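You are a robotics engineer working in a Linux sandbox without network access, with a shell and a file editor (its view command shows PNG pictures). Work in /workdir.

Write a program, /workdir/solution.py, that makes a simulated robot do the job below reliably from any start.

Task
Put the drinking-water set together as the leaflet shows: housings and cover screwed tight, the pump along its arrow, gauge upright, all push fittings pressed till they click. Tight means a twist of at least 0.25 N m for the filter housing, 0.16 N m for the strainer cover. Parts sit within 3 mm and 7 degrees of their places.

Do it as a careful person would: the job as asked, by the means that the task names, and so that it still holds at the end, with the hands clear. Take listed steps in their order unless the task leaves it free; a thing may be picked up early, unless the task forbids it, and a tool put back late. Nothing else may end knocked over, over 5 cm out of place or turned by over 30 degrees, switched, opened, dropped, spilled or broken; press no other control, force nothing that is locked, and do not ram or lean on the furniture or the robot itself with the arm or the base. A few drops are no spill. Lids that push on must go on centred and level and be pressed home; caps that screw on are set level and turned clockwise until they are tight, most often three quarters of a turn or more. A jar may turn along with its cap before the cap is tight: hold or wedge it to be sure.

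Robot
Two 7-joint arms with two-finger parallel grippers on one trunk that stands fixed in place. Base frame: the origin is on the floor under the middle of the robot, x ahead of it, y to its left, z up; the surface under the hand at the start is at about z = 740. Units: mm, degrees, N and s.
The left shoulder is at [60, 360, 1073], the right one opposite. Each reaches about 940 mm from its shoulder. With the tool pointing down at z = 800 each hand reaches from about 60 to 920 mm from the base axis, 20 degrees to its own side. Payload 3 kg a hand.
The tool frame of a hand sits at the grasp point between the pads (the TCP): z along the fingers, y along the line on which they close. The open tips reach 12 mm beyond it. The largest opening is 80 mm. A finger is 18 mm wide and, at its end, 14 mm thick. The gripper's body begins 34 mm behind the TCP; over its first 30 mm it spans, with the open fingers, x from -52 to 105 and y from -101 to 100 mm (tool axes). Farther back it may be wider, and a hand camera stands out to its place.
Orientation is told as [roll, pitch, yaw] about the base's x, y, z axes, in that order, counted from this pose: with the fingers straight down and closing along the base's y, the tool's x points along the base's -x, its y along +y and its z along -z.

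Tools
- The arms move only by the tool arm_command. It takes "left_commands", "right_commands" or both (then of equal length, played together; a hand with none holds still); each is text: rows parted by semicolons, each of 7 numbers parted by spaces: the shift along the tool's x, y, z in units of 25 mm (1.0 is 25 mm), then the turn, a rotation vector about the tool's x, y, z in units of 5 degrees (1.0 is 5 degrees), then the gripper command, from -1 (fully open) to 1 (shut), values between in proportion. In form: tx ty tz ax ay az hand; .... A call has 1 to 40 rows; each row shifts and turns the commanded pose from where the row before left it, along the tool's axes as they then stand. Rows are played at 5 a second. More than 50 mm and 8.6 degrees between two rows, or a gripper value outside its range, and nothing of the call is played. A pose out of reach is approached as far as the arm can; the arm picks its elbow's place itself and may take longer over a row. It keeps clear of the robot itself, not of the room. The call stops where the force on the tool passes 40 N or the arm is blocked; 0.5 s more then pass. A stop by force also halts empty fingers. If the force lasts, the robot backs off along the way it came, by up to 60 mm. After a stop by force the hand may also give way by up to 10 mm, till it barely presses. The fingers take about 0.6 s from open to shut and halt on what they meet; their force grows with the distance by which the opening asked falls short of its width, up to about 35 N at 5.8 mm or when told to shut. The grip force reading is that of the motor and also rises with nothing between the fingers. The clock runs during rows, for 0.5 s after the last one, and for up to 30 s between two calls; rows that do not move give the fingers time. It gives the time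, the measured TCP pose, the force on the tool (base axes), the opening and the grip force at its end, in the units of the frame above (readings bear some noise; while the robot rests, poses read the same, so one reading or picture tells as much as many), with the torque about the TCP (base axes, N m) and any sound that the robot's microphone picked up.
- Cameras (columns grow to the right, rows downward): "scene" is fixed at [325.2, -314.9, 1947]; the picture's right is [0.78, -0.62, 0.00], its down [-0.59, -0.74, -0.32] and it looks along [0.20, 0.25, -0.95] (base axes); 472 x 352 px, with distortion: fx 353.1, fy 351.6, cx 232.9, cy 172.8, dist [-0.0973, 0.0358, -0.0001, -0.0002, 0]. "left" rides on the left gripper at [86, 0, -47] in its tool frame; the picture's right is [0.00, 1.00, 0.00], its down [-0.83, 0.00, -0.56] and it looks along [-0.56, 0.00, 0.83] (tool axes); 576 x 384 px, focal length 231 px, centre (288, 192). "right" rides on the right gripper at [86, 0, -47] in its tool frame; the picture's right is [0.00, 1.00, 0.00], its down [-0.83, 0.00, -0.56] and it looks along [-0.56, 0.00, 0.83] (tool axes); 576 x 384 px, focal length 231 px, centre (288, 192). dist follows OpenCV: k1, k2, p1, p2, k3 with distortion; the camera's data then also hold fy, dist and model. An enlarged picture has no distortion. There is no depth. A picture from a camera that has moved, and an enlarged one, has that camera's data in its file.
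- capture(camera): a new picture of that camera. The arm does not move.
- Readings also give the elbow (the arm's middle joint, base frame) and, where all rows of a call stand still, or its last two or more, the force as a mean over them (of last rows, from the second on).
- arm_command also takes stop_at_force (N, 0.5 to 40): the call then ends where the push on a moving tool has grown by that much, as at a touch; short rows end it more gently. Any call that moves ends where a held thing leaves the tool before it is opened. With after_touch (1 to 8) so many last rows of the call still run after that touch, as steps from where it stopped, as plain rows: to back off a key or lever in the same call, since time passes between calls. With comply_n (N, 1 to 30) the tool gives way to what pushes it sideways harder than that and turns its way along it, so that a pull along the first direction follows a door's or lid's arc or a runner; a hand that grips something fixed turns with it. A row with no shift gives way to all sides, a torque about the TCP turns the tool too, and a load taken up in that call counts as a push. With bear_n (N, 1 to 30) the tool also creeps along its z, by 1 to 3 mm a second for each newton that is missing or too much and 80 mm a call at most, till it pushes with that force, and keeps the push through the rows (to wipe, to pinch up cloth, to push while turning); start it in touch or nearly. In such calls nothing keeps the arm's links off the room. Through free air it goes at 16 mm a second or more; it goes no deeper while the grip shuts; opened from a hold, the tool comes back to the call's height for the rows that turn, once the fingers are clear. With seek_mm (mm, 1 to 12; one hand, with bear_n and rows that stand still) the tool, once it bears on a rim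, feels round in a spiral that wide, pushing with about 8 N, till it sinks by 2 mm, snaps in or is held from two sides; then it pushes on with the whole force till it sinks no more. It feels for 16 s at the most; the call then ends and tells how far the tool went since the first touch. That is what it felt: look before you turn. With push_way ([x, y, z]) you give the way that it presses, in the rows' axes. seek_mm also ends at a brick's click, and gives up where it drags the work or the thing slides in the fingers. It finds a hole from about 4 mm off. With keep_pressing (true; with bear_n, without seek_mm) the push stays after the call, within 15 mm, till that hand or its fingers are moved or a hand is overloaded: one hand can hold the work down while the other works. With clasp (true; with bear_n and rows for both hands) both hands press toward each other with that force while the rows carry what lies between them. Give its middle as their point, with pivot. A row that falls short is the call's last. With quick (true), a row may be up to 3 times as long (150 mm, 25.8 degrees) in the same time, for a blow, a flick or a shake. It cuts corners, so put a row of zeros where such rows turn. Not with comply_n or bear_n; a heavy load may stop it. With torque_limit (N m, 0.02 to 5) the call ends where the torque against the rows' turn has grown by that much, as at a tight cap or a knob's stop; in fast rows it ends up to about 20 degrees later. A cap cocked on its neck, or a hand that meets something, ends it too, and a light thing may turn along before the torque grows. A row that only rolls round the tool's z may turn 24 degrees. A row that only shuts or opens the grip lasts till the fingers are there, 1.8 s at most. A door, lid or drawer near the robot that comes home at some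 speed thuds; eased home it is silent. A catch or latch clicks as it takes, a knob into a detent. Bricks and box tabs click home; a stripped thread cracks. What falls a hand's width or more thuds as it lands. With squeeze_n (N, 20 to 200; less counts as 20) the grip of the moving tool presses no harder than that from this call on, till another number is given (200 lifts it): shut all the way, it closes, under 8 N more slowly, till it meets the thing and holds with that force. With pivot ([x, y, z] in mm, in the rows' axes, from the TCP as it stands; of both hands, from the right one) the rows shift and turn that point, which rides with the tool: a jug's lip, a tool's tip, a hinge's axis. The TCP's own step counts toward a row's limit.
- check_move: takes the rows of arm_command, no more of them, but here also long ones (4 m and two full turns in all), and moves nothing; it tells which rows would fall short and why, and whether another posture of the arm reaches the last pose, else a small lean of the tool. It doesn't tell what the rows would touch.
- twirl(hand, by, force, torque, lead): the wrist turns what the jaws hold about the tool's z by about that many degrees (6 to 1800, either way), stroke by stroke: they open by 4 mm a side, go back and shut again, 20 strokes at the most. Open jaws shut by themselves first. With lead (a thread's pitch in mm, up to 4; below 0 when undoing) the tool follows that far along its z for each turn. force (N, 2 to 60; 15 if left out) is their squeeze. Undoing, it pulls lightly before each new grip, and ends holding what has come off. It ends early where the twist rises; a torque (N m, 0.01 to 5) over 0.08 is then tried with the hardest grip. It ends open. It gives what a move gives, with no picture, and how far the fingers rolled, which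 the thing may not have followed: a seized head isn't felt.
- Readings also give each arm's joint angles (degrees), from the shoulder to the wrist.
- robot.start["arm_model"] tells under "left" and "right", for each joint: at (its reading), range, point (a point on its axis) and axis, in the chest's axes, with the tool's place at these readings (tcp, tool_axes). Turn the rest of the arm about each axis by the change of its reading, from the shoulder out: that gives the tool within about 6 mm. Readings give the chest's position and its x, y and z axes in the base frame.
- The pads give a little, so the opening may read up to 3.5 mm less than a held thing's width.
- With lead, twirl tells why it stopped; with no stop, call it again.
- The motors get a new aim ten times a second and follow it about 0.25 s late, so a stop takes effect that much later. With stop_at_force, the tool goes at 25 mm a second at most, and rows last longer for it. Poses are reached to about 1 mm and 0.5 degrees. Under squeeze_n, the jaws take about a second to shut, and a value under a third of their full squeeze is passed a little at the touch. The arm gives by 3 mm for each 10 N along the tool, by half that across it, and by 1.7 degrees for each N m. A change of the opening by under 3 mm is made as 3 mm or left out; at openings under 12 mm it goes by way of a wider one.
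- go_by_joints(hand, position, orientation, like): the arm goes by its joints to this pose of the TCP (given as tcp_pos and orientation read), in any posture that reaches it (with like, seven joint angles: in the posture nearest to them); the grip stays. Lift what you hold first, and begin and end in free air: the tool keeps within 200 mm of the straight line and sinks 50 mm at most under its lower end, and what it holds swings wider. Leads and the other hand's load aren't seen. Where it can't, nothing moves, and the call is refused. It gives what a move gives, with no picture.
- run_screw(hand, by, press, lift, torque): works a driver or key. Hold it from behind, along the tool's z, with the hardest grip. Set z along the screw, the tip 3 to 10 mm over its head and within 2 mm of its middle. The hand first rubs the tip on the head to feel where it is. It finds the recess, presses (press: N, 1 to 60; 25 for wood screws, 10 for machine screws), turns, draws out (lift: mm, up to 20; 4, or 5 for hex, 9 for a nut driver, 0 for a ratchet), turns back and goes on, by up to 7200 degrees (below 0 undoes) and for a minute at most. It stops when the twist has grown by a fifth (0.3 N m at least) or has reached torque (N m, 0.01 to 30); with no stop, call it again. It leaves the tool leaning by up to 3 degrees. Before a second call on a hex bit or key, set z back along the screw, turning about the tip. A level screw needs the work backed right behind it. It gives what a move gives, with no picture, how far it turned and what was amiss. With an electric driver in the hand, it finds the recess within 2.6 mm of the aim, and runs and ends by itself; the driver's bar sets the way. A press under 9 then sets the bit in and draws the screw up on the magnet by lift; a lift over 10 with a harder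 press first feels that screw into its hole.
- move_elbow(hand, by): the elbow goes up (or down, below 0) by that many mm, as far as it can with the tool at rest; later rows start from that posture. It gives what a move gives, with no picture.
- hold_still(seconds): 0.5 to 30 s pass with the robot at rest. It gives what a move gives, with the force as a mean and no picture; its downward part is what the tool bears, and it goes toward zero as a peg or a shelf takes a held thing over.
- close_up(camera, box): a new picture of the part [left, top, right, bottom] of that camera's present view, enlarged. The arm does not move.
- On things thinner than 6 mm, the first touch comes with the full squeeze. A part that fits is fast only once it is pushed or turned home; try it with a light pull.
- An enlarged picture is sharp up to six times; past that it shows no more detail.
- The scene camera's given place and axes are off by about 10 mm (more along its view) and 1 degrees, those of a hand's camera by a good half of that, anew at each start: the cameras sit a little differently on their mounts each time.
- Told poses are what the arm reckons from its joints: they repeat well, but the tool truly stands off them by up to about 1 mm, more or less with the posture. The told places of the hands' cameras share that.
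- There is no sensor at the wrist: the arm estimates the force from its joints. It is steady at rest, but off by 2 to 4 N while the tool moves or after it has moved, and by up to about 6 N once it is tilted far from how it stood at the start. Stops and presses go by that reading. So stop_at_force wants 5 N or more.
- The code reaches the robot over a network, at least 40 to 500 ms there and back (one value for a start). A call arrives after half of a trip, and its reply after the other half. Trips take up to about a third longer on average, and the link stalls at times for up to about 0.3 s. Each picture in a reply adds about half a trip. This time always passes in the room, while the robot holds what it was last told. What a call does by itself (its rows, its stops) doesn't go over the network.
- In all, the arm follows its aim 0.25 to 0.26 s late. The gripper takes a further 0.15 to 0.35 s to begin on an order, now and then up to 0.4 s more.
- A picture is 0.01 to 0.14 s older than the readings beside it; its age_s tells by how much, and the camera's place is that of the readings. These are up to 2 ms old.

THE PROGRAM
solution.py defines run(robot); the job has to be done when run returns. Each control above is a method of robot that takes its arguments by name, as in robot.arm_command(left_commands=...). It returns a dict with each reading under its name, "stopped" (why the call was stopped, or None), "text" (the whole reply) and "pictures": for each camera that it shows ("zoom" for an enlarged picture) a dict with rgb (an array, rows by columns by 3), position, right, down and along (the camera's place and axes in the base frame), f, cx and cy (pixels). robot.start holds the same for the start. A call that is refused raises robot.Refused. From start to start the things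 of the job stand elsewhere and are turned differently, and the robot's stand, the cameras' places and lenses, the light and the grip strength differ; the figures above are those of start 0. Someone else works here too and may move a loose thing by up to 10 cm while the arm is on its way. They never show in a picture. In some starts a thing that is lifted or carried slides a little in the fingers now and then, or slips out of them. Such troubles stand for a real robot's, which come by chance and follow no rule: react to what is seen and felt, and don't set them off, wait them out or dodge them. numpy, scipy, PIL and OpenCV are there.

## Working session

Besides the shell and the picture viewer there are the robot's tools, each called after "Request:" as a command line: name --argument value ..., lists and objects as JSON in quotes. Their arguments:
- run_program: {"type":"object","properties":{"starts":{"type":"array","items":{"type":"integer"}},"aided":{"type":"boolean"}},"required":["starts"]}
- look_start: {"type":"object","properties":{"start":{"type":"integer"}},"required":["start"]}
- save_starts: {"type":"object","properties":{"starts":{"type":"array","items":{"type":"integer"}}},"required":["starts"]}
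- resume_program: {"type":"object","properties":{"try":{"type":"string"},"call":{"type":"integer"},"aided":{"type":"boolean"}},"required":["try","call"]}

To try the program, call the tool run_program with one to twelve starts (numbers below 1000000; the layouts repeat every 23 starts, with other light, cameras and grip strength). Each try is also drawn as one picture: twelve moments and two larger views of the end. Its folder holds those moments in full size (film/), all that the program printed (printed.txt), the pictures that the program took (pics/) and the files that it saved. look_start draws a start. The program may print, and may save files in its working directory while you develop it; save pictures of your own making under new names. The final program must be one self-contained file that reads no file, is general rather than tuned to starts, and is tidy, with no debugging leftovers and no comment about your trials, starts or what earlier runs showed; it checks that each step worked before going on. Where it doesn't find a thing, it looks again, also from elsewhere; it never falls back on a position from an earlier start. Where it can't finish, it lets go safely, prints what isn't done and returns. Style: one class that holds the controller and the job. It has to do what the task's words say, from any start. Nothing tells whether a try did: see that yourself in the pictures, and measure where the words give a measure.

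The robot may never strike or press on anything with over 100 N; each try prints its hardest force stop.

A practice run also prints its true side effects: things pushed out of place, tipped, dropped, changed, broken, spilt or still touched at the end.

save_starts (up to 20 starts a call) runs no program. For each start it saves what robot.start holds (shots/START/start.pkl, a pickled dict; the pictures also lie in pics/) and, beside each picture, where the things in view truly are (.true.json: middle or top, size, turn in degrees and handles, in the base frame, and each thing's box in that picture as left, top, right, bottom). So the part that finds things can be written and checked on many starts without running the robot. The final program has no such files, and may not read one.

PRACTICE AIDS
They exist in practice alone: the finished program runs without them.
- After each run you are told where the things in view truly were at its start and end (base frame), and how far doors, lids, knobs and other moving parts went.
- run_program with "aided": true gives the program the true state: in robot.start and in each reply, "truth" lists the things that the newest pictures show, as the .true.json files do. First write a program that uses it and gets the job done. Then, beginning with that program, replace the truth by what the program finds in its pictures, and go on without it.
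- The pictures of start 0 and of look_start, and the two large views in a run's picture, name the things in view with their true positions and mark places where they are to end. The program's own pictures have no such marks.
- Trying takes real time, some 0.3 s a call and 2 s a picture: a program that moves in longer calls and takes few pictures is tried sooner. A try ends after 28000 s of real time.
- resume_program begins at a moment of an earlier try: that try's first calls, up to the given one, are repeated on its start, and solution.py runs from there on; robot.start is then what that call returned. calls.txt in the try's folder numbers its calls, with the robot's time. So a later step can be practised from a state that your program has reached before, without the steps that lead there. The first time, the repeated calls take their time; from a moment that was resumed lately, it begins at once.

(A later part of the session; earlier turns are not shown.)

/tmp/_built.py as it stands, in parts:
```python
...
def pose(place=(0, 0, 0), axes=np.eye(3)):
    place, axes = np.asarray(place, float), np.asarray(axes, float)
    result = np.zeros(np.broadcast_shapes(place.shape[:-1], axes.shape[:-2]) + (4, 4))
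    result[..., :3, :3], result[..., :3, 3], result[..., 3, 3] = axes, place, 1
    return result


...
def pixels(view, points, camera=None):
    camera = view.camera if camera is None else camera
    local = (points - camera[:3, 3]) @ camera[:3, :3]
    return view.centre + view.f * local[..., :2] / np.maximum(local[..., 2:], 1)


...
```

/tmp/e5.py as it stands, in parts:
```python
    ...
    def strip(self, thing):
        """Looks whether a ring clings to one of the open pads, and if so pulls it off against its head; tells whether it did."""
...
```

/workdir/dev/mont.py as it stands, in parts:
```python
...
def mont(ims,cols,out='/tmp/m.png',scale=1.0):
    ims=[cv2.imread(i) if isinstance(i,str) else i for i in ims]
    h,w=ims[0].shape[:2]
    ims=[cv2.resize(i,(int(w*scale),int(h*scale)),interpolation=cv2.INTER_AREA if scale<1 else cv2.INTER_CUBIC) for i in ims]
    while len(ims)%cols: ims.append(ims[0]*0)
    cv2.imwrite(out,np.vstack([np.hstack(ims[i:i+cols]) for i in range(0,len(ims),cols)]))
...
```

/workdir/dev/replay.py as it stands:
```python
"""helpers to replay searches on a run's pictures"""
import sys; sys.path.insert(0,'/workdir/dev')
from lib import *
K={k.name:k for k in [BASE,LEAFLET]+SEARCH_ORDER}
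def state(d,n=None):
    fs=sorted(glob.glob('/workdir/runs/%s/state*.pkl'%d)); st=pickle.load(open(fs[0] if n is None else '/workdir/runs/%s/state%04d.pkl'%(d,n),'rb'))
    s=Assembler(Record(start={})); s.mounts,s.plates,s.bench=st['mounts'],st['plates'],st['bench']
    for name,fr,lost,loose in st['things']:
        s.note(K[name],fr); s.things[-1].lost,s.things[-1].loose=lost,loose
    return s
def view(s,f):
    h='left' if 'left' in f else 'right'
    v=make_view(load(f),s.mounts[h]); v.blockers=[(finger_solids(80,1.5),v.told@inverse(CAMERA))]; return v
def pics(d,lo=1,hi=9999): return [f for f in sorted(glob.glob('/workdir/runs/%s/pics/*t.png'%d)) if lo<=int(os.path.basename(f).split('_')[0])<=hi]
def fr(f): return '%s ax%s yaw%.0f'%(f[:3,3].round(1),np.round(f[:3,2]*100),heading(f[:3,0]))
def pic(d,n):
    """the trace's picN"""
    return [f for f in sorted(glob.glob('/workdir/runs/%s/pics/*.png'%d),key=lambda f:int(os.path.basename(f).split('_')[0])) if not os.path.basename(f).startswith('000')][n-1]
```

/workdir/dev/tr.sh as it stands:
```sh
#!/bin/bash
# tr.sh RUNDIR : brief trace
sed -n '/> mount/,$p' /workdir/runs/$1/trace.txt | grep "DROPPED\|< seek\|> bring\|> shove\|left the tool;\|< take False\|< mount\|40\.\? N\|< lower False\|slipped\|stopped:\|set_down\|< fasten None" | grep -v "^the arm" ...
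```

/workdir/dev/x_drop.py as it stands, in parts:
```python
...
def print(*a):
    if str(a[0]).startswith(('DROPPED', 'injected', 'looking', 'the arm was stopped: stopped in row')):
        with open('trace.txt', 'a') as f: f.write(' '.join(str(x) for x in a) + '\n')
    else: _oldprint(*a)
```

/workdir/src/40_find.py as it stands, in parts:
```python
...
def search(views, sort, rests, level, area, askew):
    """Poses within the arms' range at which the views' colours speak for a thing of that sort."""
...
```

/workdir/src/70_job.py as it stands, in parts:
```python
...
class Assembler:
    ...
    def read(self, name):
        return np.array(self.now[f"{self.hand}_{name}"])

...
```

```bash
cd /workdir; grep -n "40 N" runs/074_start*/trace.txt | cut -c1-260; for s in 12; do echo == $s; dev/tr.sh 074_start$s 140 | sed -n '7,200p'; done
```

```text
runs/074_start12/trace.txt:683:      . arm_command {} c=1185 t=2253.0 tcp [662.4 -83.9 917. ] F [ 2.2  3.8 -0.9] w 6.7 heard None rolled None STOP the force on the tool passed its limit at 1340 N
runs/074_start9/trace.txt:503:      . arm_command {'bear_n': 16, 'push_way': [-0.003490651415223733, 0.0034906301489807767, 0.9999878153526975]} c=952 t=1727.5 tcp [624.6  33.  839.9] F [1.5 0.2 0.5] w 10.1 heard None rolled None STOP the force on the tool pas
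== 12
 > bring c=104 white cartridge left 0>0 mode 1 cost 0.2 last True from [594.3 206. 740.2] ax[-0. -0. 100.]  to [711.7 37.7 784.8] ax[0. 0. 1
 . go_by_joints {} c=116 tcp [616.9 177.6 870.9] F [1.7 0.1 -2.3] w 23.7  STOP the held thing left the tool; the commanded pose
 < seek False [601. 202. 740.] ax[0. 0. 100.] 
 > bring c=123 white cartridge left 0>0 mode 1 cost 0.3 last True from [601. 202. 740.] ax[0. 0. 100.]  to [711.7 37.7 784.8] ax[0. 0. 100.]
< mount True
 > bring c=145 black cartridge left 15h>15h mode 3 cost 0.5 last True from [468.6 140.1 740. ] ax[-0. -0. 100.]  to [711.6 -50.3 784.9] ax[0
DROPPED black cartridge [689.5 -26.8 837.5] c=160
 < seek False [638.8 50. 781.9] ax[50. 87. -1.] 
 > bring c=206 black cartridge left 2>5h mode 22 cost 12.2 last False from [638.8 50. 781.9] ax[50. 87. -1.]  to [510.3 112.5 757. ] ax[-87.
 > bring c=224 black cartridge right 45h>45l mode 29 cost 2.9 last True from [510.3 112.5 757. ] ax[-87. 50. 0.]  to [711.6 -50.3 784.9] ax[
< mount True
 > bring c=248 orange cartridge right 0>0 mode 23 cost 0.3 last True from [453.7 13.1 740. ] ax[0. -0. 100.]  to [711.5 -138.3 784.9] ax[0. 
< mount True
 > bring c=272 filter housing right 0>0 mode 25 cost 0.6 last True from [825.4 -299.6 741.4] ax[0. 0. 100.]  to [711.7 37.7 778.8] ax[0. 0. 
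DROPPED filter housing [764.4 -129.6 880.1] c=284
 < seek False [759. -35.1 768.4] ax[100. 5. -0.] 
 > bring c=290 filter housing right 35l>55h mode 32 cost 5.2 last True from [813.5 -147.8 767.7] ax[5. -100. -0.]  to [711.7 37.7 778.8] ax[
 < seek False [877.6 -145.7 771.9] ax[2. -100. -0.] 
 < take False [877.6 -145.7 771.9] ax[2. -100. -0.]  w 79.6
 > bring c=299 filter housing left 25h>25h mode 21 cost 12.9 last False from [807.4 99.9 767.5] ax[13. -99. 0.]  to [390. -122.5 767.5] ax[0
 < seek False [793.4 101.8 769.2] ax[10. -100. -0.] 
 < take False [793.4 101.8 769.2] ax[10. -100. -0.]  w 80.0
 > bring c=309 filter housing left 50hr>48h mode 23 cost 12.8 last False from [793.4 101.8 769.2] ax[10. -100. -0.]  to [520. 247.5 767.5] a
 > bring c=335 filter housing left 48h>42l mode 4 cost 2.0 last True from [520. 247.5 767.5] ax[0. 100. 0.]  to [711.7 37.7 778.8] ax[0. 0. 
DROPPED filter housing [677. 105. 826.2] c=352
 < seek True [677.2 104.6 825.9] ax[1. 0. 100.] 
 > bring c=404 filter housing right 14h>14h mode 49 cost 11.9 last False from [759. -35.1 768.4] ax[100. 5. -0.]  to [383.7 235.5 767.5] ax[
 < take False [759. -40.3 768.5] ax[100. 5. -0.]  w 71.4
 > bring c=409 filter housing right 13h>13h mode 49 cost 11.0 last False from [759. -40.3 768.5] ax[100. 5. -0.]  to [383.8 235.5 767.5] ax[
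 > bring c=431 filter housing right 48h>42l mode 29 cost 2.3 last True from [383.8 235.5 767.5] ax[50. -87. 0.]  to [711.7 37.7 778.8] ax[0.
< mount True
 > bring c=497 filter housing right 30r>0 mode 44 cost 13.7 last False from [877.6 -145.7 771.9] ax[2. -100. -0.]  to [364.5 136.3 767.5] ax
 < take False [876.5 -146.5 770.3] ax[3. -100. -1.]  w 65.9
 > bring c=502 filter housing right 25hr>10hr mode 49 cost 16.2 last False from [876.5 -146.5 770.3] ax[3. -100. -1.]  to [410. -32.5 767.5]
 > bring c=529 filter housing right 48h>42l mode 29 cost 2.0 last True from [410. -32.5 767.5] ax[0. 100. 0.]  to [711.6 -50.3 778.9] ax[0. 
< mount True
 < seek True [677.2 104.6 825.9] ax[1. 0. 100.] 
stopped: GAVE UP there is no way to fetch the filter housing
 > bring c=644 strainer mesh left 0>0 mode 0 cost 1.0 last True from [655.6 301.3 740. ] ax[-0. -0. 100.]  to [624.7 86.8 779.1] ax[0. 0. 10
DROPPED strainer mesh [634. 92.9 835.5] c=660
 < seek True [634.6 92.6 835.4] ax[0. -0. 100.] 
 < seek True [624.7 86.8 779.1] ax[0. 0. 100.] 
< mount False
 > bring c=765 strainer cover left 35h>55l mode 6 cost 6.3 last True from [487.5 -45.7 760.1] ax[77. -64. 0.]  to [624.7 86.8 774.1] ax[0. 0
DROPPED strainer cover [582.7 43.5 852.6] c=784
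 < seek False [539.2 43.3 761.5] ax[-100. -0. -0.] 
 > bring c=792 strainer cover left 48h>42l mode 4 cost 2.6 last True from [539.2 43.3 761.5] ax[-100. -0. -0.]  to [624.7 86.8 774.1] ax[0. 
 . arm_command {} c=803 tcp [497.1 42.3 895.7] F [0.5 2.9 -0.8] w 0.0  STOP the held thing left the tool; the commanded pose
 < seek False [527.6 34.4 761.2] ax[-100. -4. 0.] 
 > bring c=809 strainer cover left 48h>42l mode 4 cost 2.6 last True from [527.6 34.4 761.2] ax[-100. -4. 0.]  to [624.7 86.8 774.1] ax[0. 0
 < lower False off [-0.6 0.7 12.5] F [1.9 4.7 -3.1]
 < lower False off [0.3 -4.3 5.3] F [1.5 3.1 -1.4]
< mount True
 > bring c=948 pump right 0>0 mode 55 cost 1.7 last True from [798.7 -468. 740.2] ax[0. 0. 100.]  to [624.5 -50.2 766.2] ax[0. 0. 100.] 
DROPPED pump [649.2 -137.6 847.2] c=965
 < seek False [660.4 -117.7 814.3] ax[2. -0. -100.] 
stopped: GAVE UP there is no way to fetch the pump
 > bring c=1007 link pipe right 50h>40l mode 29 cost 4.7 last True from [454.6 -143.5 748.6] ax[32. -95. -0.]  to [624.7 5.4 805.2] ax[0. 0.
DROPPED link pipe [593.1 -33.7 822.8] c=1026
 < seek False [592.9 -35.8 764.7] ax[-1. 1. 100.] 
 > bring c=1070 link pipe left 1>0 mode 0 cost 1.7 last True from [592.9 -35.8 764.7] ax[-1. 1. 100.]  to [624.7 5.4 805.2] ax[0. 0. 100.] 
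< mount True
 > bring c=1100 link pipe right 34h>56l mode 33 cost 6.2 last True from [703.9 -369.2 749.5] ax[23. 97. -0.]  to [624.6 -105.6 805.2] ax[0. 
 . arm_command {} c=1185 tcp [662.4 -83.9 917. ] F [2.2 3.8 -0.9] w 6.7  STOP the force on the tool passed its limit at 1340 N
 < seek False [625.2 -106.9 800.1] ax[-0. 12. 99.] 
< mount False
 > bring c=1247 blue hose tail right 0>0 mode 47 cost 10.5 last False from [662.3 -462.4 750. ] ax[-15. 99. 0.]  to [410. 143.5 749. ] ax[-0
 > bring c=1271 blue hose tail left 50h>40l mode 2 cost 2.6 last True from [410. 143.5 749. ] ax[-0. -100. 0.]  to [711.7 101.7 773.8] ax[0.
DROPPED blue hose tail [610.4 111. 862.1] c=1290
 < seek False [428.1 387.3 749. ] ax[-53. 85. -0.] 
 > bring c=1315 blue hose tail left 42h>48l mode 4 cost 2.8 last True from [428.1 387.3 749. ] ax[-53. 85. -0.]  to [711.7 101.7 773.8] ax[0
 . go_by_joints {} c=1331 tcp [464.7 393.6 879.1] F [2.6 2.2 -3.9] w 0.0 heard thud rolled None STOP the held thing left the tool; the comma
 < seek False [470.9 454.9 749.7] ax[40. -92. 0.] 
 > bring c=1338 blue hose tail left 50h>40l mode 2 cost 1.8 last True from [470.9 454.9 749.7] ax[40. -92. 0.]  to [711.7 101.7 773.8] ax[0.
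< mount True
 > bring c=1372 green hose tail right 34h>56l mode 31 cost 5.1 last True from [725.6 -279.4 749.7] ax[-98. -18. -0.]  to [711.3 -202.3 773.9
DROPPED green hose tail [718.4 -227.2 856.5] c=1395
 < seek False [717.1 -224.9 766.5] ax[2. -1. 100.] 
 > bring c=1440 green hose tail right 1>0 mode 25 cost 1.5 last True from [717.1 -224.9 766.5] ax[2. -1. 100.]  to [711.3 -202.3 773.9] ax[0
< mount True
 > bring c=1474 gauge right 0>0 mode 141 cost 0.7 last True from [443.3 -481.3 740.2] ax[0. 0. 100.]  to [624.3 -190.2 774.2] ax[0. 0. 100.]
 < take False [443. -478.2 741.9] ax[0. 0. 100.]  w 58.2
 > bring c=1479 gauge right 0>0 mode 141 cost 0.6 last True from [443. -478.2 741.9] ax[0. 0. 100.]  to [624.3 -190.2 774.2] ax[0. 0. 100.] 
DROPPED gauge [627. -204.5 827.8] c=1494
 < seek False [728.3 -353.7 743.1] ax[-36. 74. 57.] 
 > bring c=1505 gauge right 37h>18l mode 25 cost 1.1 last True from [728.3 -353.7 743.1] ax[-36. 74. 57.]  to [624.3 -190.2 774.2] ax[0. 0. 
 < fasten None [0.3 -0.5 3.1]
 > bring c=1529 gauge right 18l>18l mode 161 cost 1.8 last True from [624.6 -190.7 773.3] ax[1. -0. 100.]  to [624.3 -190.2 774.2] ax[0. 0. 
< mount True
```

```bash
cd /workdir; sed -n '640,692p' runs/074_start12/trace.txt | sed "s/'push_way': \[[^]]*\]//; s/heard None//; s/rolled None//; s/  */ /g" | cut -c1-170; grep -n "^118[345]\b" runs/074_start12/calls.txt | cut -c1-500; echo; sed -n '490,506p' runs/074_start9/trace.txt | sed "s/'push_way': \[[^]]*\]//; s/heard None//; s/rolled None//; s/  */ /g" | cut -c1-170
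```

```text
 > press t=2123 c=1091 
 fit pic232 plate score 0.60 n609 [ 0.1 0. 0.2 -0. 0. 0.1]
 . arm_command {'stop_at_force': 6} c=1098 t=2131.1 tcp [624.8 6. 851.2] F [-0.6 -0.2 -0.3] w 0.0 STOP the force on the tool changed by as much as was 
 . arm_command {'bear_n': 16, } c=1099 t=2133.3 tcp [625.6 6.2 849.1] F [-8.9 8. 20.6] w 0.0 heard snap STOP None
 < press True
 < fasten True [0.6 0.4 1.6]
< mount True
link pipe: in place
> mount t=2134 c=1100 13 link pipe
 > bring t=2134 c=1100 link pipe right 34h>56l mode 33 cost 6.2 last True from [ 703.9 -369.2 749.5] ax[23. 97. -0.] yaw-163 to [ 624.6 -105.6 805.2] ax[ 0. 0. 100.] yaw-
 fit pic233 score 0.71 n341 [-0.1 -0.1 -0.1 0.2 -0. -0.1]
 . arm_command {'squeeze_n': 200} c=1114 t=2152.8 tcp [ 709.9 -342.5 758.5] F [1.3 0.6 2.4] w 69.5 STOP None
 < take True [ 703.7 -369.3 749.3] ax[24. 97. 0.] yaw103 w 69.5
 REFUSED go_by_joints it found no way there; nothing moved
 fit pic234 score 0.70 n298 [ 0.9 0.3 0.6 -0.1 -0.7 0.1]
 fit pic234 score 0.70 n297 [ 1. 0.3 0.6 -0.1 -1.2 0.1]
 fit pic234 plate score 0.65 n289 [-0.6 0. 0. -0. 0. -0.1]
 < lower True off [ 0.2 0.3 -2.8] F [0.4 0.9 1.9]
 < bring True
 fit pic235 score 0.71 n282 [-0.2 -0.1 -2. 0.1 -0.3 0.5]
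 > press t=2174 c=1128 
 fit pic236 plate score 0.74 n430 [ 0.1 0.2 0.5 0. 0. -0. ]
 . arm_command {'stop_at_force': 6} c=1137 t=2188.1 tcp [ 625. -106.5 848.6] F [0.7 1.4 4.7] w 0.0 STOP the force on the tool changed by as much as was 
 . arm_command {'bear_n': 16, } c=1138 t=2190.2 tcp [ 625.3 -106.4 848.3] F [-3.7 -1.3 16.2] w 0.0 STOP None
 . arm_command {'bear_n': 24, } c=1139 t=2192.4 tcp [ 626. -105.3 845.8] F [-5.6 -1.3 23.3] w 0.0 STOP None
 . arm_command {'bear_n': 30, } c=1140 t=2194.6 tcp [ 626.1 -105.3 845.7] F [-7. -0.8 30.5] w 0.0 STOP None
 fit pic237 plate score 0.72 n420 [-0.1 0.3 0.1 0. 0. -0. ]
 . arm_command {'bear_n': 16, } c=1148 t=2204.1 tcp [625.4 -77.8 845. ] F [ 0.7 0. 15.9] w 0.0 STOP None
 . arm_command {'bear_n': 24, } c=1149 t=2206.2 tcp [626.2 -77.5 844.8] F [-1.2 -1.3 23.3] w 0.0 STOP None
 . arm_command {'bear_n': 30, } c=1150 t=2208.4 tcp [626.5 -77.4 844.8] F [-5.1 -3.2 29.9] w 0.0 STOP None
 fit pic238 plate score 0.69 n489 [ 0.2 -0.9 0.6 0. 0. -0.1]
 . arm_command {'stop_at_force': 6} c=1158 t=2216.8 tcp [ 625. -133.3 852.5] F [1.9 1.7 3.1] w 0.0 STOP the force on the tool changed by as much as was 
 . arm_command {'bear_n': 16, } c=1159 t=2219.0 tcp [ 626.3 -134. 852.2] F [-0.2 -2.5 15.6] w 0.0 STOP None
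 . arm_command {'bear_n': 24, } c=1160 t=2221.1 tcp [ 626.2 -135.6 851.7] F [-1.9 -5.8 23.3] w 0.0 STOP None
 . arm_command {'bear_n': 30, } c=1161 t=2223.3 tcp [ 626.7 -135.8 851.6] F [-5. -7.8 30. ] w 0.0 STOP None
 fit pic239 plate score 0.73 n433 [-0.1 0.3 0.4 0. 0. -0. ]
 . arm_command {'bear_n': 16, } c=1170 t=2233.7 tcp [ 625.3 -105.6 845.5] F [-1.5 0. 16.5] w 0.0 STOP None
 . arm_command {'bear_n': 24, } c=1171 t=2235.9 tcp [ 625.4 -105.6 845.4] F [-4. -1.7 22.8] w 0.0 STOP None
 . arm_command {'bear_n': 30, } c=1172 t=2238.1 tcp [ 625.4 -105.6 845.3] F [-6.7 -3. 30.5] w 0.0 STOP None
 fit pic240 plate score 0.70 n405 [-0.1 0.3 0.3 0. 0. -0. ]
 . arm_command {'bear_n': 16, } c=1182 t=2247.9 tcp [625.8 -78. 845.1] F [0. 1.9 5.1] w 9.9 STOP the force on the tool passed its limit at 78 N (
 . arm_command {'bear_n': 24, } c=1183 t=2250.1 tcp [625.6 -77.6 844.7] F [-6.3 -3.6 23.8] w 0.6 STOP None
 . arm_command {'bear_n': 30, } c=1184 t=2252.2 tcp [626.1 -77.6 844.8] F [-8.8 -4.8 29.8] w 0.8 STOP None
 . arm_command {} c=1185 t=2253.0 tcp [662.4 -83.9 917. ] F [ 2.2 3.8 -0.9] w 6.7 STOP the force on the tool passed its limit at 1340 N
 fit pic241 plate score 0.72 n481 [ 0. -0.2 1.1 0. 0. -0. ]
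 . arm_command {'stop_at_force': 6} c=1192 t=2260.3 tcp [ 624.9 -133.8 852.5] F [ 0.6 -0.2 2.3] w 0.0 STOP the force on the tool changed by as much as was 
 . arm_command {'bear_n': 16, } c=1193 t=2262.5 tcp [ 626.2 -134.6 852.3] F [-2.7 -3.9 15.4] w 0.0 STOP None
 . arm_command {'bear_n': 24, } c=1194 t=2264.8 tcp [ 626.5 -135.3 851.9] F [-4.1 -5.3 22.9] w 0.0 STOP None
 . arm_command {'bear_n': 30, } c=1195 t=2266.9 tcp [ 626.6 -135.4 851.9] F [-7.4 -7.2 31.2] w 0.0 STOP None
 < press False
 > seek t=2268 c=1196 link pipe
looking for the link pipe
 > look_round t=2268 c=1196 [ 623.9 -105.6 740. ]
1183:1183 2252.2 s arm_command
1184:1184 2253.0 s arm_command
1185:1185 2254.1 s go_by_joints

 fit pic178 plate score 0.66 n251 [-0.1 -0.1 -0.2 0. -0. -0. ]
 . arm_command {'bear_n': 16, } c=918 t=1679.9 tcp [626.8 33.6 837.9] F [-2.6 -4.7 15.4] w 0.0 STOP None
 . arm_command {'bear_n': 24, } c=919 t=1682.1 tcp [627.7 34.4 836.6] F [-2.8 -6.7 23.3] w 0.0 STOP None
 . arm_command {'bear_n': 30, } c=920 t=1684.3 tcp [628.3 34.6 835.4] F [-5.5 -7.7 29.8] w 0.0 STOP None
 fit pic179 plate score 0.61 n304 [-0. 0.2 -0. -0. 0. 0. ]
 . arm_command {'bear_n': 16, } c=929 t=1694.9 tcp [627.3 -21.3 837.8] F [-3.1 -3.8 15.1] w 0.0 STOP None
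 . arm_command {'bear_n': 24, } c=930 t=1697.1 tcp [628.4 -21. 836.4] F [-5.4 -4.2 24.1] w 0.0 STOP None
 . arm_command {'bear_n': 30, } c=931 t=1699.3 tcp [629.2 -21. 835.3] F [-7.3 -7.3 30.1] w 0.0 STOP None
 fit pic180 plate score 0.59 n528 [ 0.5 -0.2 -0.2 -0. 0. 0.1]
 . arm_command {'bear_n': 16, } c=940 t=1711.1 tcp [625.9 6.3 815. ] F [ 1.2 -0.6 1.1] w 0.0 STOP None
 . arm_command {'bear_n': 24, } c=941 t=1713.3 tcp [625.6 5.8 806.5] F [-7.7 -5. 23.1] w 0.0 STOP None
 . arm_command {'bear_n': 30, } c=942 t=1715.5 tcp [625.6 5.8 806.4] F [-10.6 -6.9 30.8] w 0.0 STOP None
 fit pic181 plate score 0.67 n245 [-0.2 -0.1 -0.3 -0. -0. -0. ]
 . arm_command {'bear_n': 16, } c=952 t=1727.5 tcp [624.6 33. 839.9] F [1.5 0.2 0.5] w 10.1 STOP the force on the tool passed its limit at 40 N (
 . arm_command {'bear_n': 24, } c=953 t=1729.7 tcp [626.9 34.4 836.3] F [-7.4 -7.3 24.3] w 0.0 STOP None
 . arm_command {'bear_n': 30, } c=954 t=1731.9 tcp [627.6 34.7 835.1] F [-9. -8.2 30.8] w 0.0 STOP None
 fit pic182 plate score 0.63 n301 [ 0. 0.5 0.1 -0. 0. 0. ]
```

```bash
cd /workdir; for s in 7 9; do echo == $s; dev/tr.sh 074_start$s 140 | grep "DROPPED\|< seek\|stopped\|mount False\|left the\|take False\|shove" | cut -c1-110; done
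```

```text
== 7
DROPPED black cartridge [691.5 -40. 845. ] c=152
 < seek False [635.9 -56.3 780.4] ax[-52. 84. 14.] 
DROPPED filter housing [718.3 -187.1 881.7] c=291
 < seek False [781.6 42.5 768.1] ax[9. -100. -0.] 
DROPPED filter housing [598.6 132. 822.7] c=361
 < seek False [516.3 143.1 767.5] ax[-99. 14. 0.] 
 . arm_command {} c=445 tcp [897.5 -273. 963.2] F [1.3 1.2 0.6] w 0.0 heard thud rolled None STOP the held thi
 < seek False [1073.6 -313.6 769.1] ax[-39. 92. -0.] 
stopped: GAVE UP there is no way to fetch the filter housing
stopped: GAVE UP there is no way to fetch the filter housing
DROPPED strainer mesh [697.5 103.7 835.9] c=474
 < seek True [697.4 103.6 836.2] ax[-0. -0. 100.] 
 < seek True [697.4 103.6 836.2] ax[-0. -0. 100.] 
stopped: GAVE UP there is no way to fetch the strainer mesh
DROPPED strainer cover [642.8 122.1 826.1] c=603
 < seek True [643.2 122.1 826.6] ax[-0. 0. 100.] 
 < seek True [643.2 122.1 826.6] ax[-0. 0. 100.] 
stopped: GAVE UP there is no way to fetch the strainer cover
DROPPED pump [648.2 -61.1 816.9] c=716
 < seek False [642.8 -62.1 772.2] ax[-19. 5. 98.] 
DROPPED link pipe [620.9 -110.5 843.3] c=859
 < seek False [476.8 -79. 749.2] ax[18. -98. -0.] 
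DROPPED blue hose tail [693.5 97.4 859. ] c=932
 < seek False [694. 96.6 764.4] ax[-4. -3. 100.] 
 > shove c=986 blue hose tail right 38r open 0 by [-11.1 -16.7 0. ]
 < seek False [693.7 96.9 764.1] ax[-4. -3. 100.] 
 > shove c=1048 blue hose tail left 38l open 80 by [-18.6 -35.4 0. ]
 < seek False [692.6 71.9 762.5] ax[-29. -23. 93.] 
stopped: GAVE UP there is no way to fetch the blue hose tail
DROPPED gauge [631.9 -234.2 831.9] c=1161
 < seek False [711.2 -302. 742.9] ax[-81. 16. 57.] 
== 9
DROPPED white cartridge [761.6 62.7 819.8] c=125
 < seek False [826.6 62.9 757. ] ax[100. -0. 0.] 
 < take False [368. -107.7 757.2] ax[50. 86. -0.]  w 54.3
DROPPED orange cartridge [663.5 82.1 820.3] c=219
 < seek False [674. 83. 834.5] ax[1. 1. -100.] 
 < take False [358.2 180.6 769.1] ax[87. -49. 0.]  w 78.4
DROPPED filter housing [592.6 -28.4 816.4] c=492
 < seek False [484. 46.1 770.1] ax[-90. -44. -0.] 
DROPPED strainer mesh [589.7 53.9 841.9] c=588
 < seek False [590.2 54. 764.4] ax[-1. -0. 100.] 
DROPPED strainer cover [648.8 117.7 836.8] c=685
 < seek True [648.4 117.8 837.4] ax[0. -0. 100.] 
 < seek True [648.4 117.8 837.4] ax[0. -0. 100.] 
stopped: GAVE UP there is no way to fetch the strainer cover
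DROPPED pump [662.5 -66. 907.3] c=785
 < seek False [474.8 137.1 740.5] ax[0. -0. 100.] 
DROPPED link pipe [637.2 15.8 851.8] c=849
 < seek True [637.9 15.4 851.8] ax[-0. 0. 100.] 
 < seek True [625.1 5.6 804.2] ax[0. -0. 100.] 
< mount False
DROPPED link pipe [610.5 -108.1 840.7] c=1037
 < seek False [485.2 -72.3 749.5] ax[-66. -75. -0.] 
 < seek False [508. -13.2 750. ] ax[-44. 90. 0.] 
 < take False [508. -13.2 750. ] ax[-44. 90. 0.]  w 80.1
DROPPED green hose tail [689.7 -180.1 898.3] c=1198
 < seek False [654.1 -298.8 749.9] ax[-48. 88. -0.] 
DROPPED gauge [622.3 -203.4 820.5] c=1288
 < seek False [585. -233.6 760.1] ax[34. -94. -1.] 
```

```bash
cd /workdir; cat > dev/sk.py <<'E'
"""helpers: the pictures of a seek in a trace"""
import sys,re; sys.path.insert(0,'/workdir/dev')
from replay import *
def seek_case(d,c):
    """state before call c, thing of the current step, and the full pictures taken from call c to the end of that seek"""
    fs=sorted(glob.glob('/workdir/runs/%s/state*.pkl'%d)); n=max(int(f[-8:-4]) for f in fs if int(f[-8:-4])<=c)
    s=state(d,n); L=open('/workdir/runs/%s/trace.txt'%d).read().split('\n')
    i=next(i for i,l in enumerate(L) if l.strip().startswith('> seek') and int(re.search(r'c=(\d+)',l).group(1))>=c)
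    name=L[i].split(' ',)[-1] and ' '.join(L[i].split()[4:]); c0=int(re.search(r'c=(\d+)',L[i]).group(1))
    j=next(j for j in range(i,len(L)) if L[j].strip().startswith('< seek'))
    c1=next((int(m.group(1)) for l in L[j:] for m in [re.search(r'(?:c=|calls )(\d+)',l)] if m))
    calls=[l.split() for l in open('/workdir/runs/%s/calls.txt'%d)]; shots=[int(x[0]) for x in calls if x[-1] in('capture','close_up')]
    allp=[f for f in sorted(glob.glob('/workdir/runs/%s/pics/*.png'%d),key=lambda f:int(os.path.basename(f).split('_')[0])) if not os.path.basename(f).startswith('000')]
    P=[f for f,k in zip(allp,shots) if c0-2<k<=c1 and 'zoom' not in f]
    p=np.array(re.search(r'\[(.*)\]',L[i+2]).group(1).split(),float)
    th=[t for t in s.things if t.sort.name==name and t.loose][0]; th.frame=pose(p); th.lost=True
    return s,th,P,L[i:j+1]
def crop(v,p,r=45,z=4):
    q=pixels(v,np.array(p,float)).round().astype(int); im=cv2.copyMakeBorder(v.rgb[:,:,::-1].astype('u1'),r,r,r,r,0)
    return cv2.resize(im[q[1]:q[1]+2*r,q[0]:q[0]+2*r],None,fx=z,fy=z,interpolation=cv2.INTER_CUBIC)
E
cat > /tmp/t.py <<'E'
import sys; sys.path.insert(0,'/workdir/dev')
from sk import *
ims=[]
for d,c,p in (('074_start7',474,(657,68,775)),('074_start12',660,(634,92,775)),('074_start9',685,(650,120,792)),('074_start9',849,(636,35,772))):
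    s,th,P,L=seek_case(d,c); print(len(P),th.sort.name); print('\n'.join(L[-4:]))
    ims+=[crop(view(s,f),p,50,3) for f in P[-3:]]
mont([ims[i] for i in (0,3,6,9,1,4,7,10,2,5,8,11)],4)
E
python3 /tmp/t.py
```

```text
25 strainer mesh
    match strainer mesh 0.53 0.27 False [514.1 -70.3 756.7] ax[60. 56. 57.] yaw3
    match strainer mesh 0.52 0.18 False [766.4 -20.7 759.3] ax[ -2. -98.  19.] yaw-1
    match strainer mesh 0.52 0.16 False [765.9 -18.3 767.5] ax[ -6. -39.  92.] yaw86
  < seek True [697.4 103.6 836.2] ax[ -0.  -0. 100.] yaw-75Traceback (most recent call last):
  File "/tmp/t.py", line 6, in <module>
    ims+=[crop(view(s,f),p,50,3) for f in P[-3:]]
          ~~~~^^^^^^^^^^^^^^^^^^
  File "/workdir/dev/sk.py", line 20, in crop
    return cv2.resize(im[q[1]:q[1]+2*r,q[0]:q[0]+2*r],None,fx=z,fy=z,interpolation=cv2.INTER_CUBIC)
           ~~~~~~~~~~^^^^^^^^^^^^^^^^^^^^^^^^^^^^^^^^^^^^^^^^^^^^^^^^^^^^^^^^^^^^^^^^^^^^^^^^^^^^^^
cv2.error: OpenCV(4.12.0) /io/opencv/modules/imgproc/src/resize.cpp:4208: error: (-215:Assertion failed) !ssize.empty() in function 'resize'
```

View /tmp/m.png

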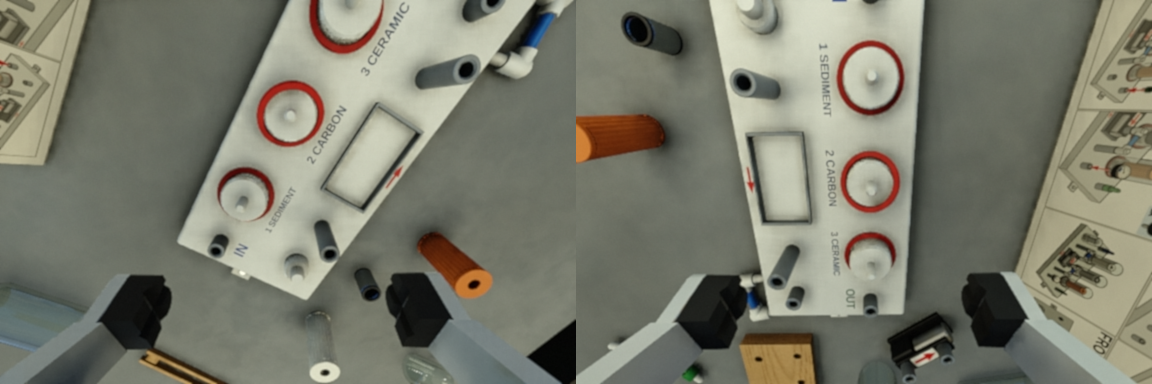

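```bash
cd /workdir; grep -c "capture\|close_up" runs/074_start7/calls.txt; ls runs/074_start7/pics/*.png | wc -l; sed -i 's/c0-2<k<=c1 and/c0-2<k<c1 and/' dev/sk.py; cat > /tmp/t.py <<'E'
import sys; sys.path.insert(0,'/workdir/dev')
from sk import *
ims=[]
for d,c,p in (('074_start7',474,(657,68,775)),('074_start12',660,(634,92,775)),('074_start9',685,(650,120,792)),('074_start9',849,(636,35,772))):
    s,th,P,L=seek_case(d,c); print(len(P),th.sort.name); print('\n'.join(l[:120] for l in L[-9:]))
    last=[i for i,l in enumerate(L) if 'look_round' in l][-1]; k=0 if ' 740. ]' in L[last] or '740.]' in L[last] else 2
    ims+=[crop(view(s,f),p,50,3) for f in P[len(P)-3-k:len(P)-k]]
mont([ims[i] for i in (0,3,6,9,1,4,7,10,2,5,8,11)],4)
E
python3 /tmp/t.py
```

```text
307
310
24 strainer mesh
    > look_round t=1007 c=518 [697.4 103.6 740. ]
    match strainer mesh 0.51 0.17 False [766.4 -26.5 760.1] ax[ -5. -65.  76.] yaw-109
    match strainer mesh 0.54 0.22 False [764.3 -45.8 790.9] ax[  1.  99. -11.] yaw-11
    match strainer mesh 0.52 0.22 False [764.6 -11.9 787.6] ax[  -1. -100.   10.] yaw-6
    > look_round t=1024 c=526 [764.3 -45.8 790.9]
    match strainer mesh 0.53 0.27 False [514.1 -70.3 756.7] ax[60. 56. 57.] yaw3
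    match strainer mesh 0.52 0.18 False [766.4 -20.7 759.3] ax[ -2. -98.  19.] yaw-1
    match strainer mesh 0.52 0.16 False [765.9 -18.3 767.5] ax[ -6. -39.  92.] yaw86
  < seek True [697.4 103.6 836.2] ax[ -0.  -0. 100.] yaw-75
25 strainer mesh
    > look_round t=1358 c=706 [634.6  92.6 740. ]
    match strainer mesh 0.22 0.29 False [ 498.5 -138.8  773.8] ax[-44. -43. -79.] yaw81
    match strainer mesh 0.11 0.28 False [ 617.7 -139.7  761.5] ax[27. 58. 77.] yaw121
    match strainer mesh None
    > look_round t=1370 c=712 [ 498.5 -138.8  773.8]
    match strainer mesh None
    match strainer mesh None
    match strainer mesh None
  < seek True [634.6  92.6 835.4] ax[  0.  -0. 100.] yaw-75
18 strainer cover
    > look_round t=1221 c=686 [648.4 117.8 740. ]
    match strainer cover None
    match strainer cover None
    match strainer cover None
    > look_round t=1278 c=723 [648.4 117.8 740. ]
    match strainer cover 0.44 0.50 False [649.7 118.8 816.3] ax[   1.    1. -100.] yaw77
    match strainer cover 0.44 0.50 False [649.7 118.8 816.3] ax[   1.    1. -100.] yaw-148
    match strainer cover 0.44 0.50 False [649.7 118.8 816.3] ax[   1.    1. -100.] yaw134
  < seek True [648.4 117.8 837.4] ax[  0.  -0. 100.] yaw-105
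21 link pipe
    match link pipe 0.11 0.22 False [ 671.9 -743.5  779. ] ax[  -0.    0. -100.] yaw-110
    > look_round t=1568 c=871 [ 671.9 -743.5  779. ]
    match link pipe None
    match link pipe None
    > look_round t=1603 c=890 [637.9  15.4 740. ]
    match link pipe 0.16 0.28 False [624.6  29.3 791.3] ax[ 69.  33. -64.] yaw-156
    match link pipe 0.19 0.33 False [643.7  35.4 743.4] ax[ 7. 11. 99.] yaw23
    match link pipe 0.18 0.26 False [639.6  37.4 802.1] ax[ 20.   6. -98.] yaw-159
  < seek True [637.9  15.4 851.8] ax[ -0.   0. 100.] yaw-0
```

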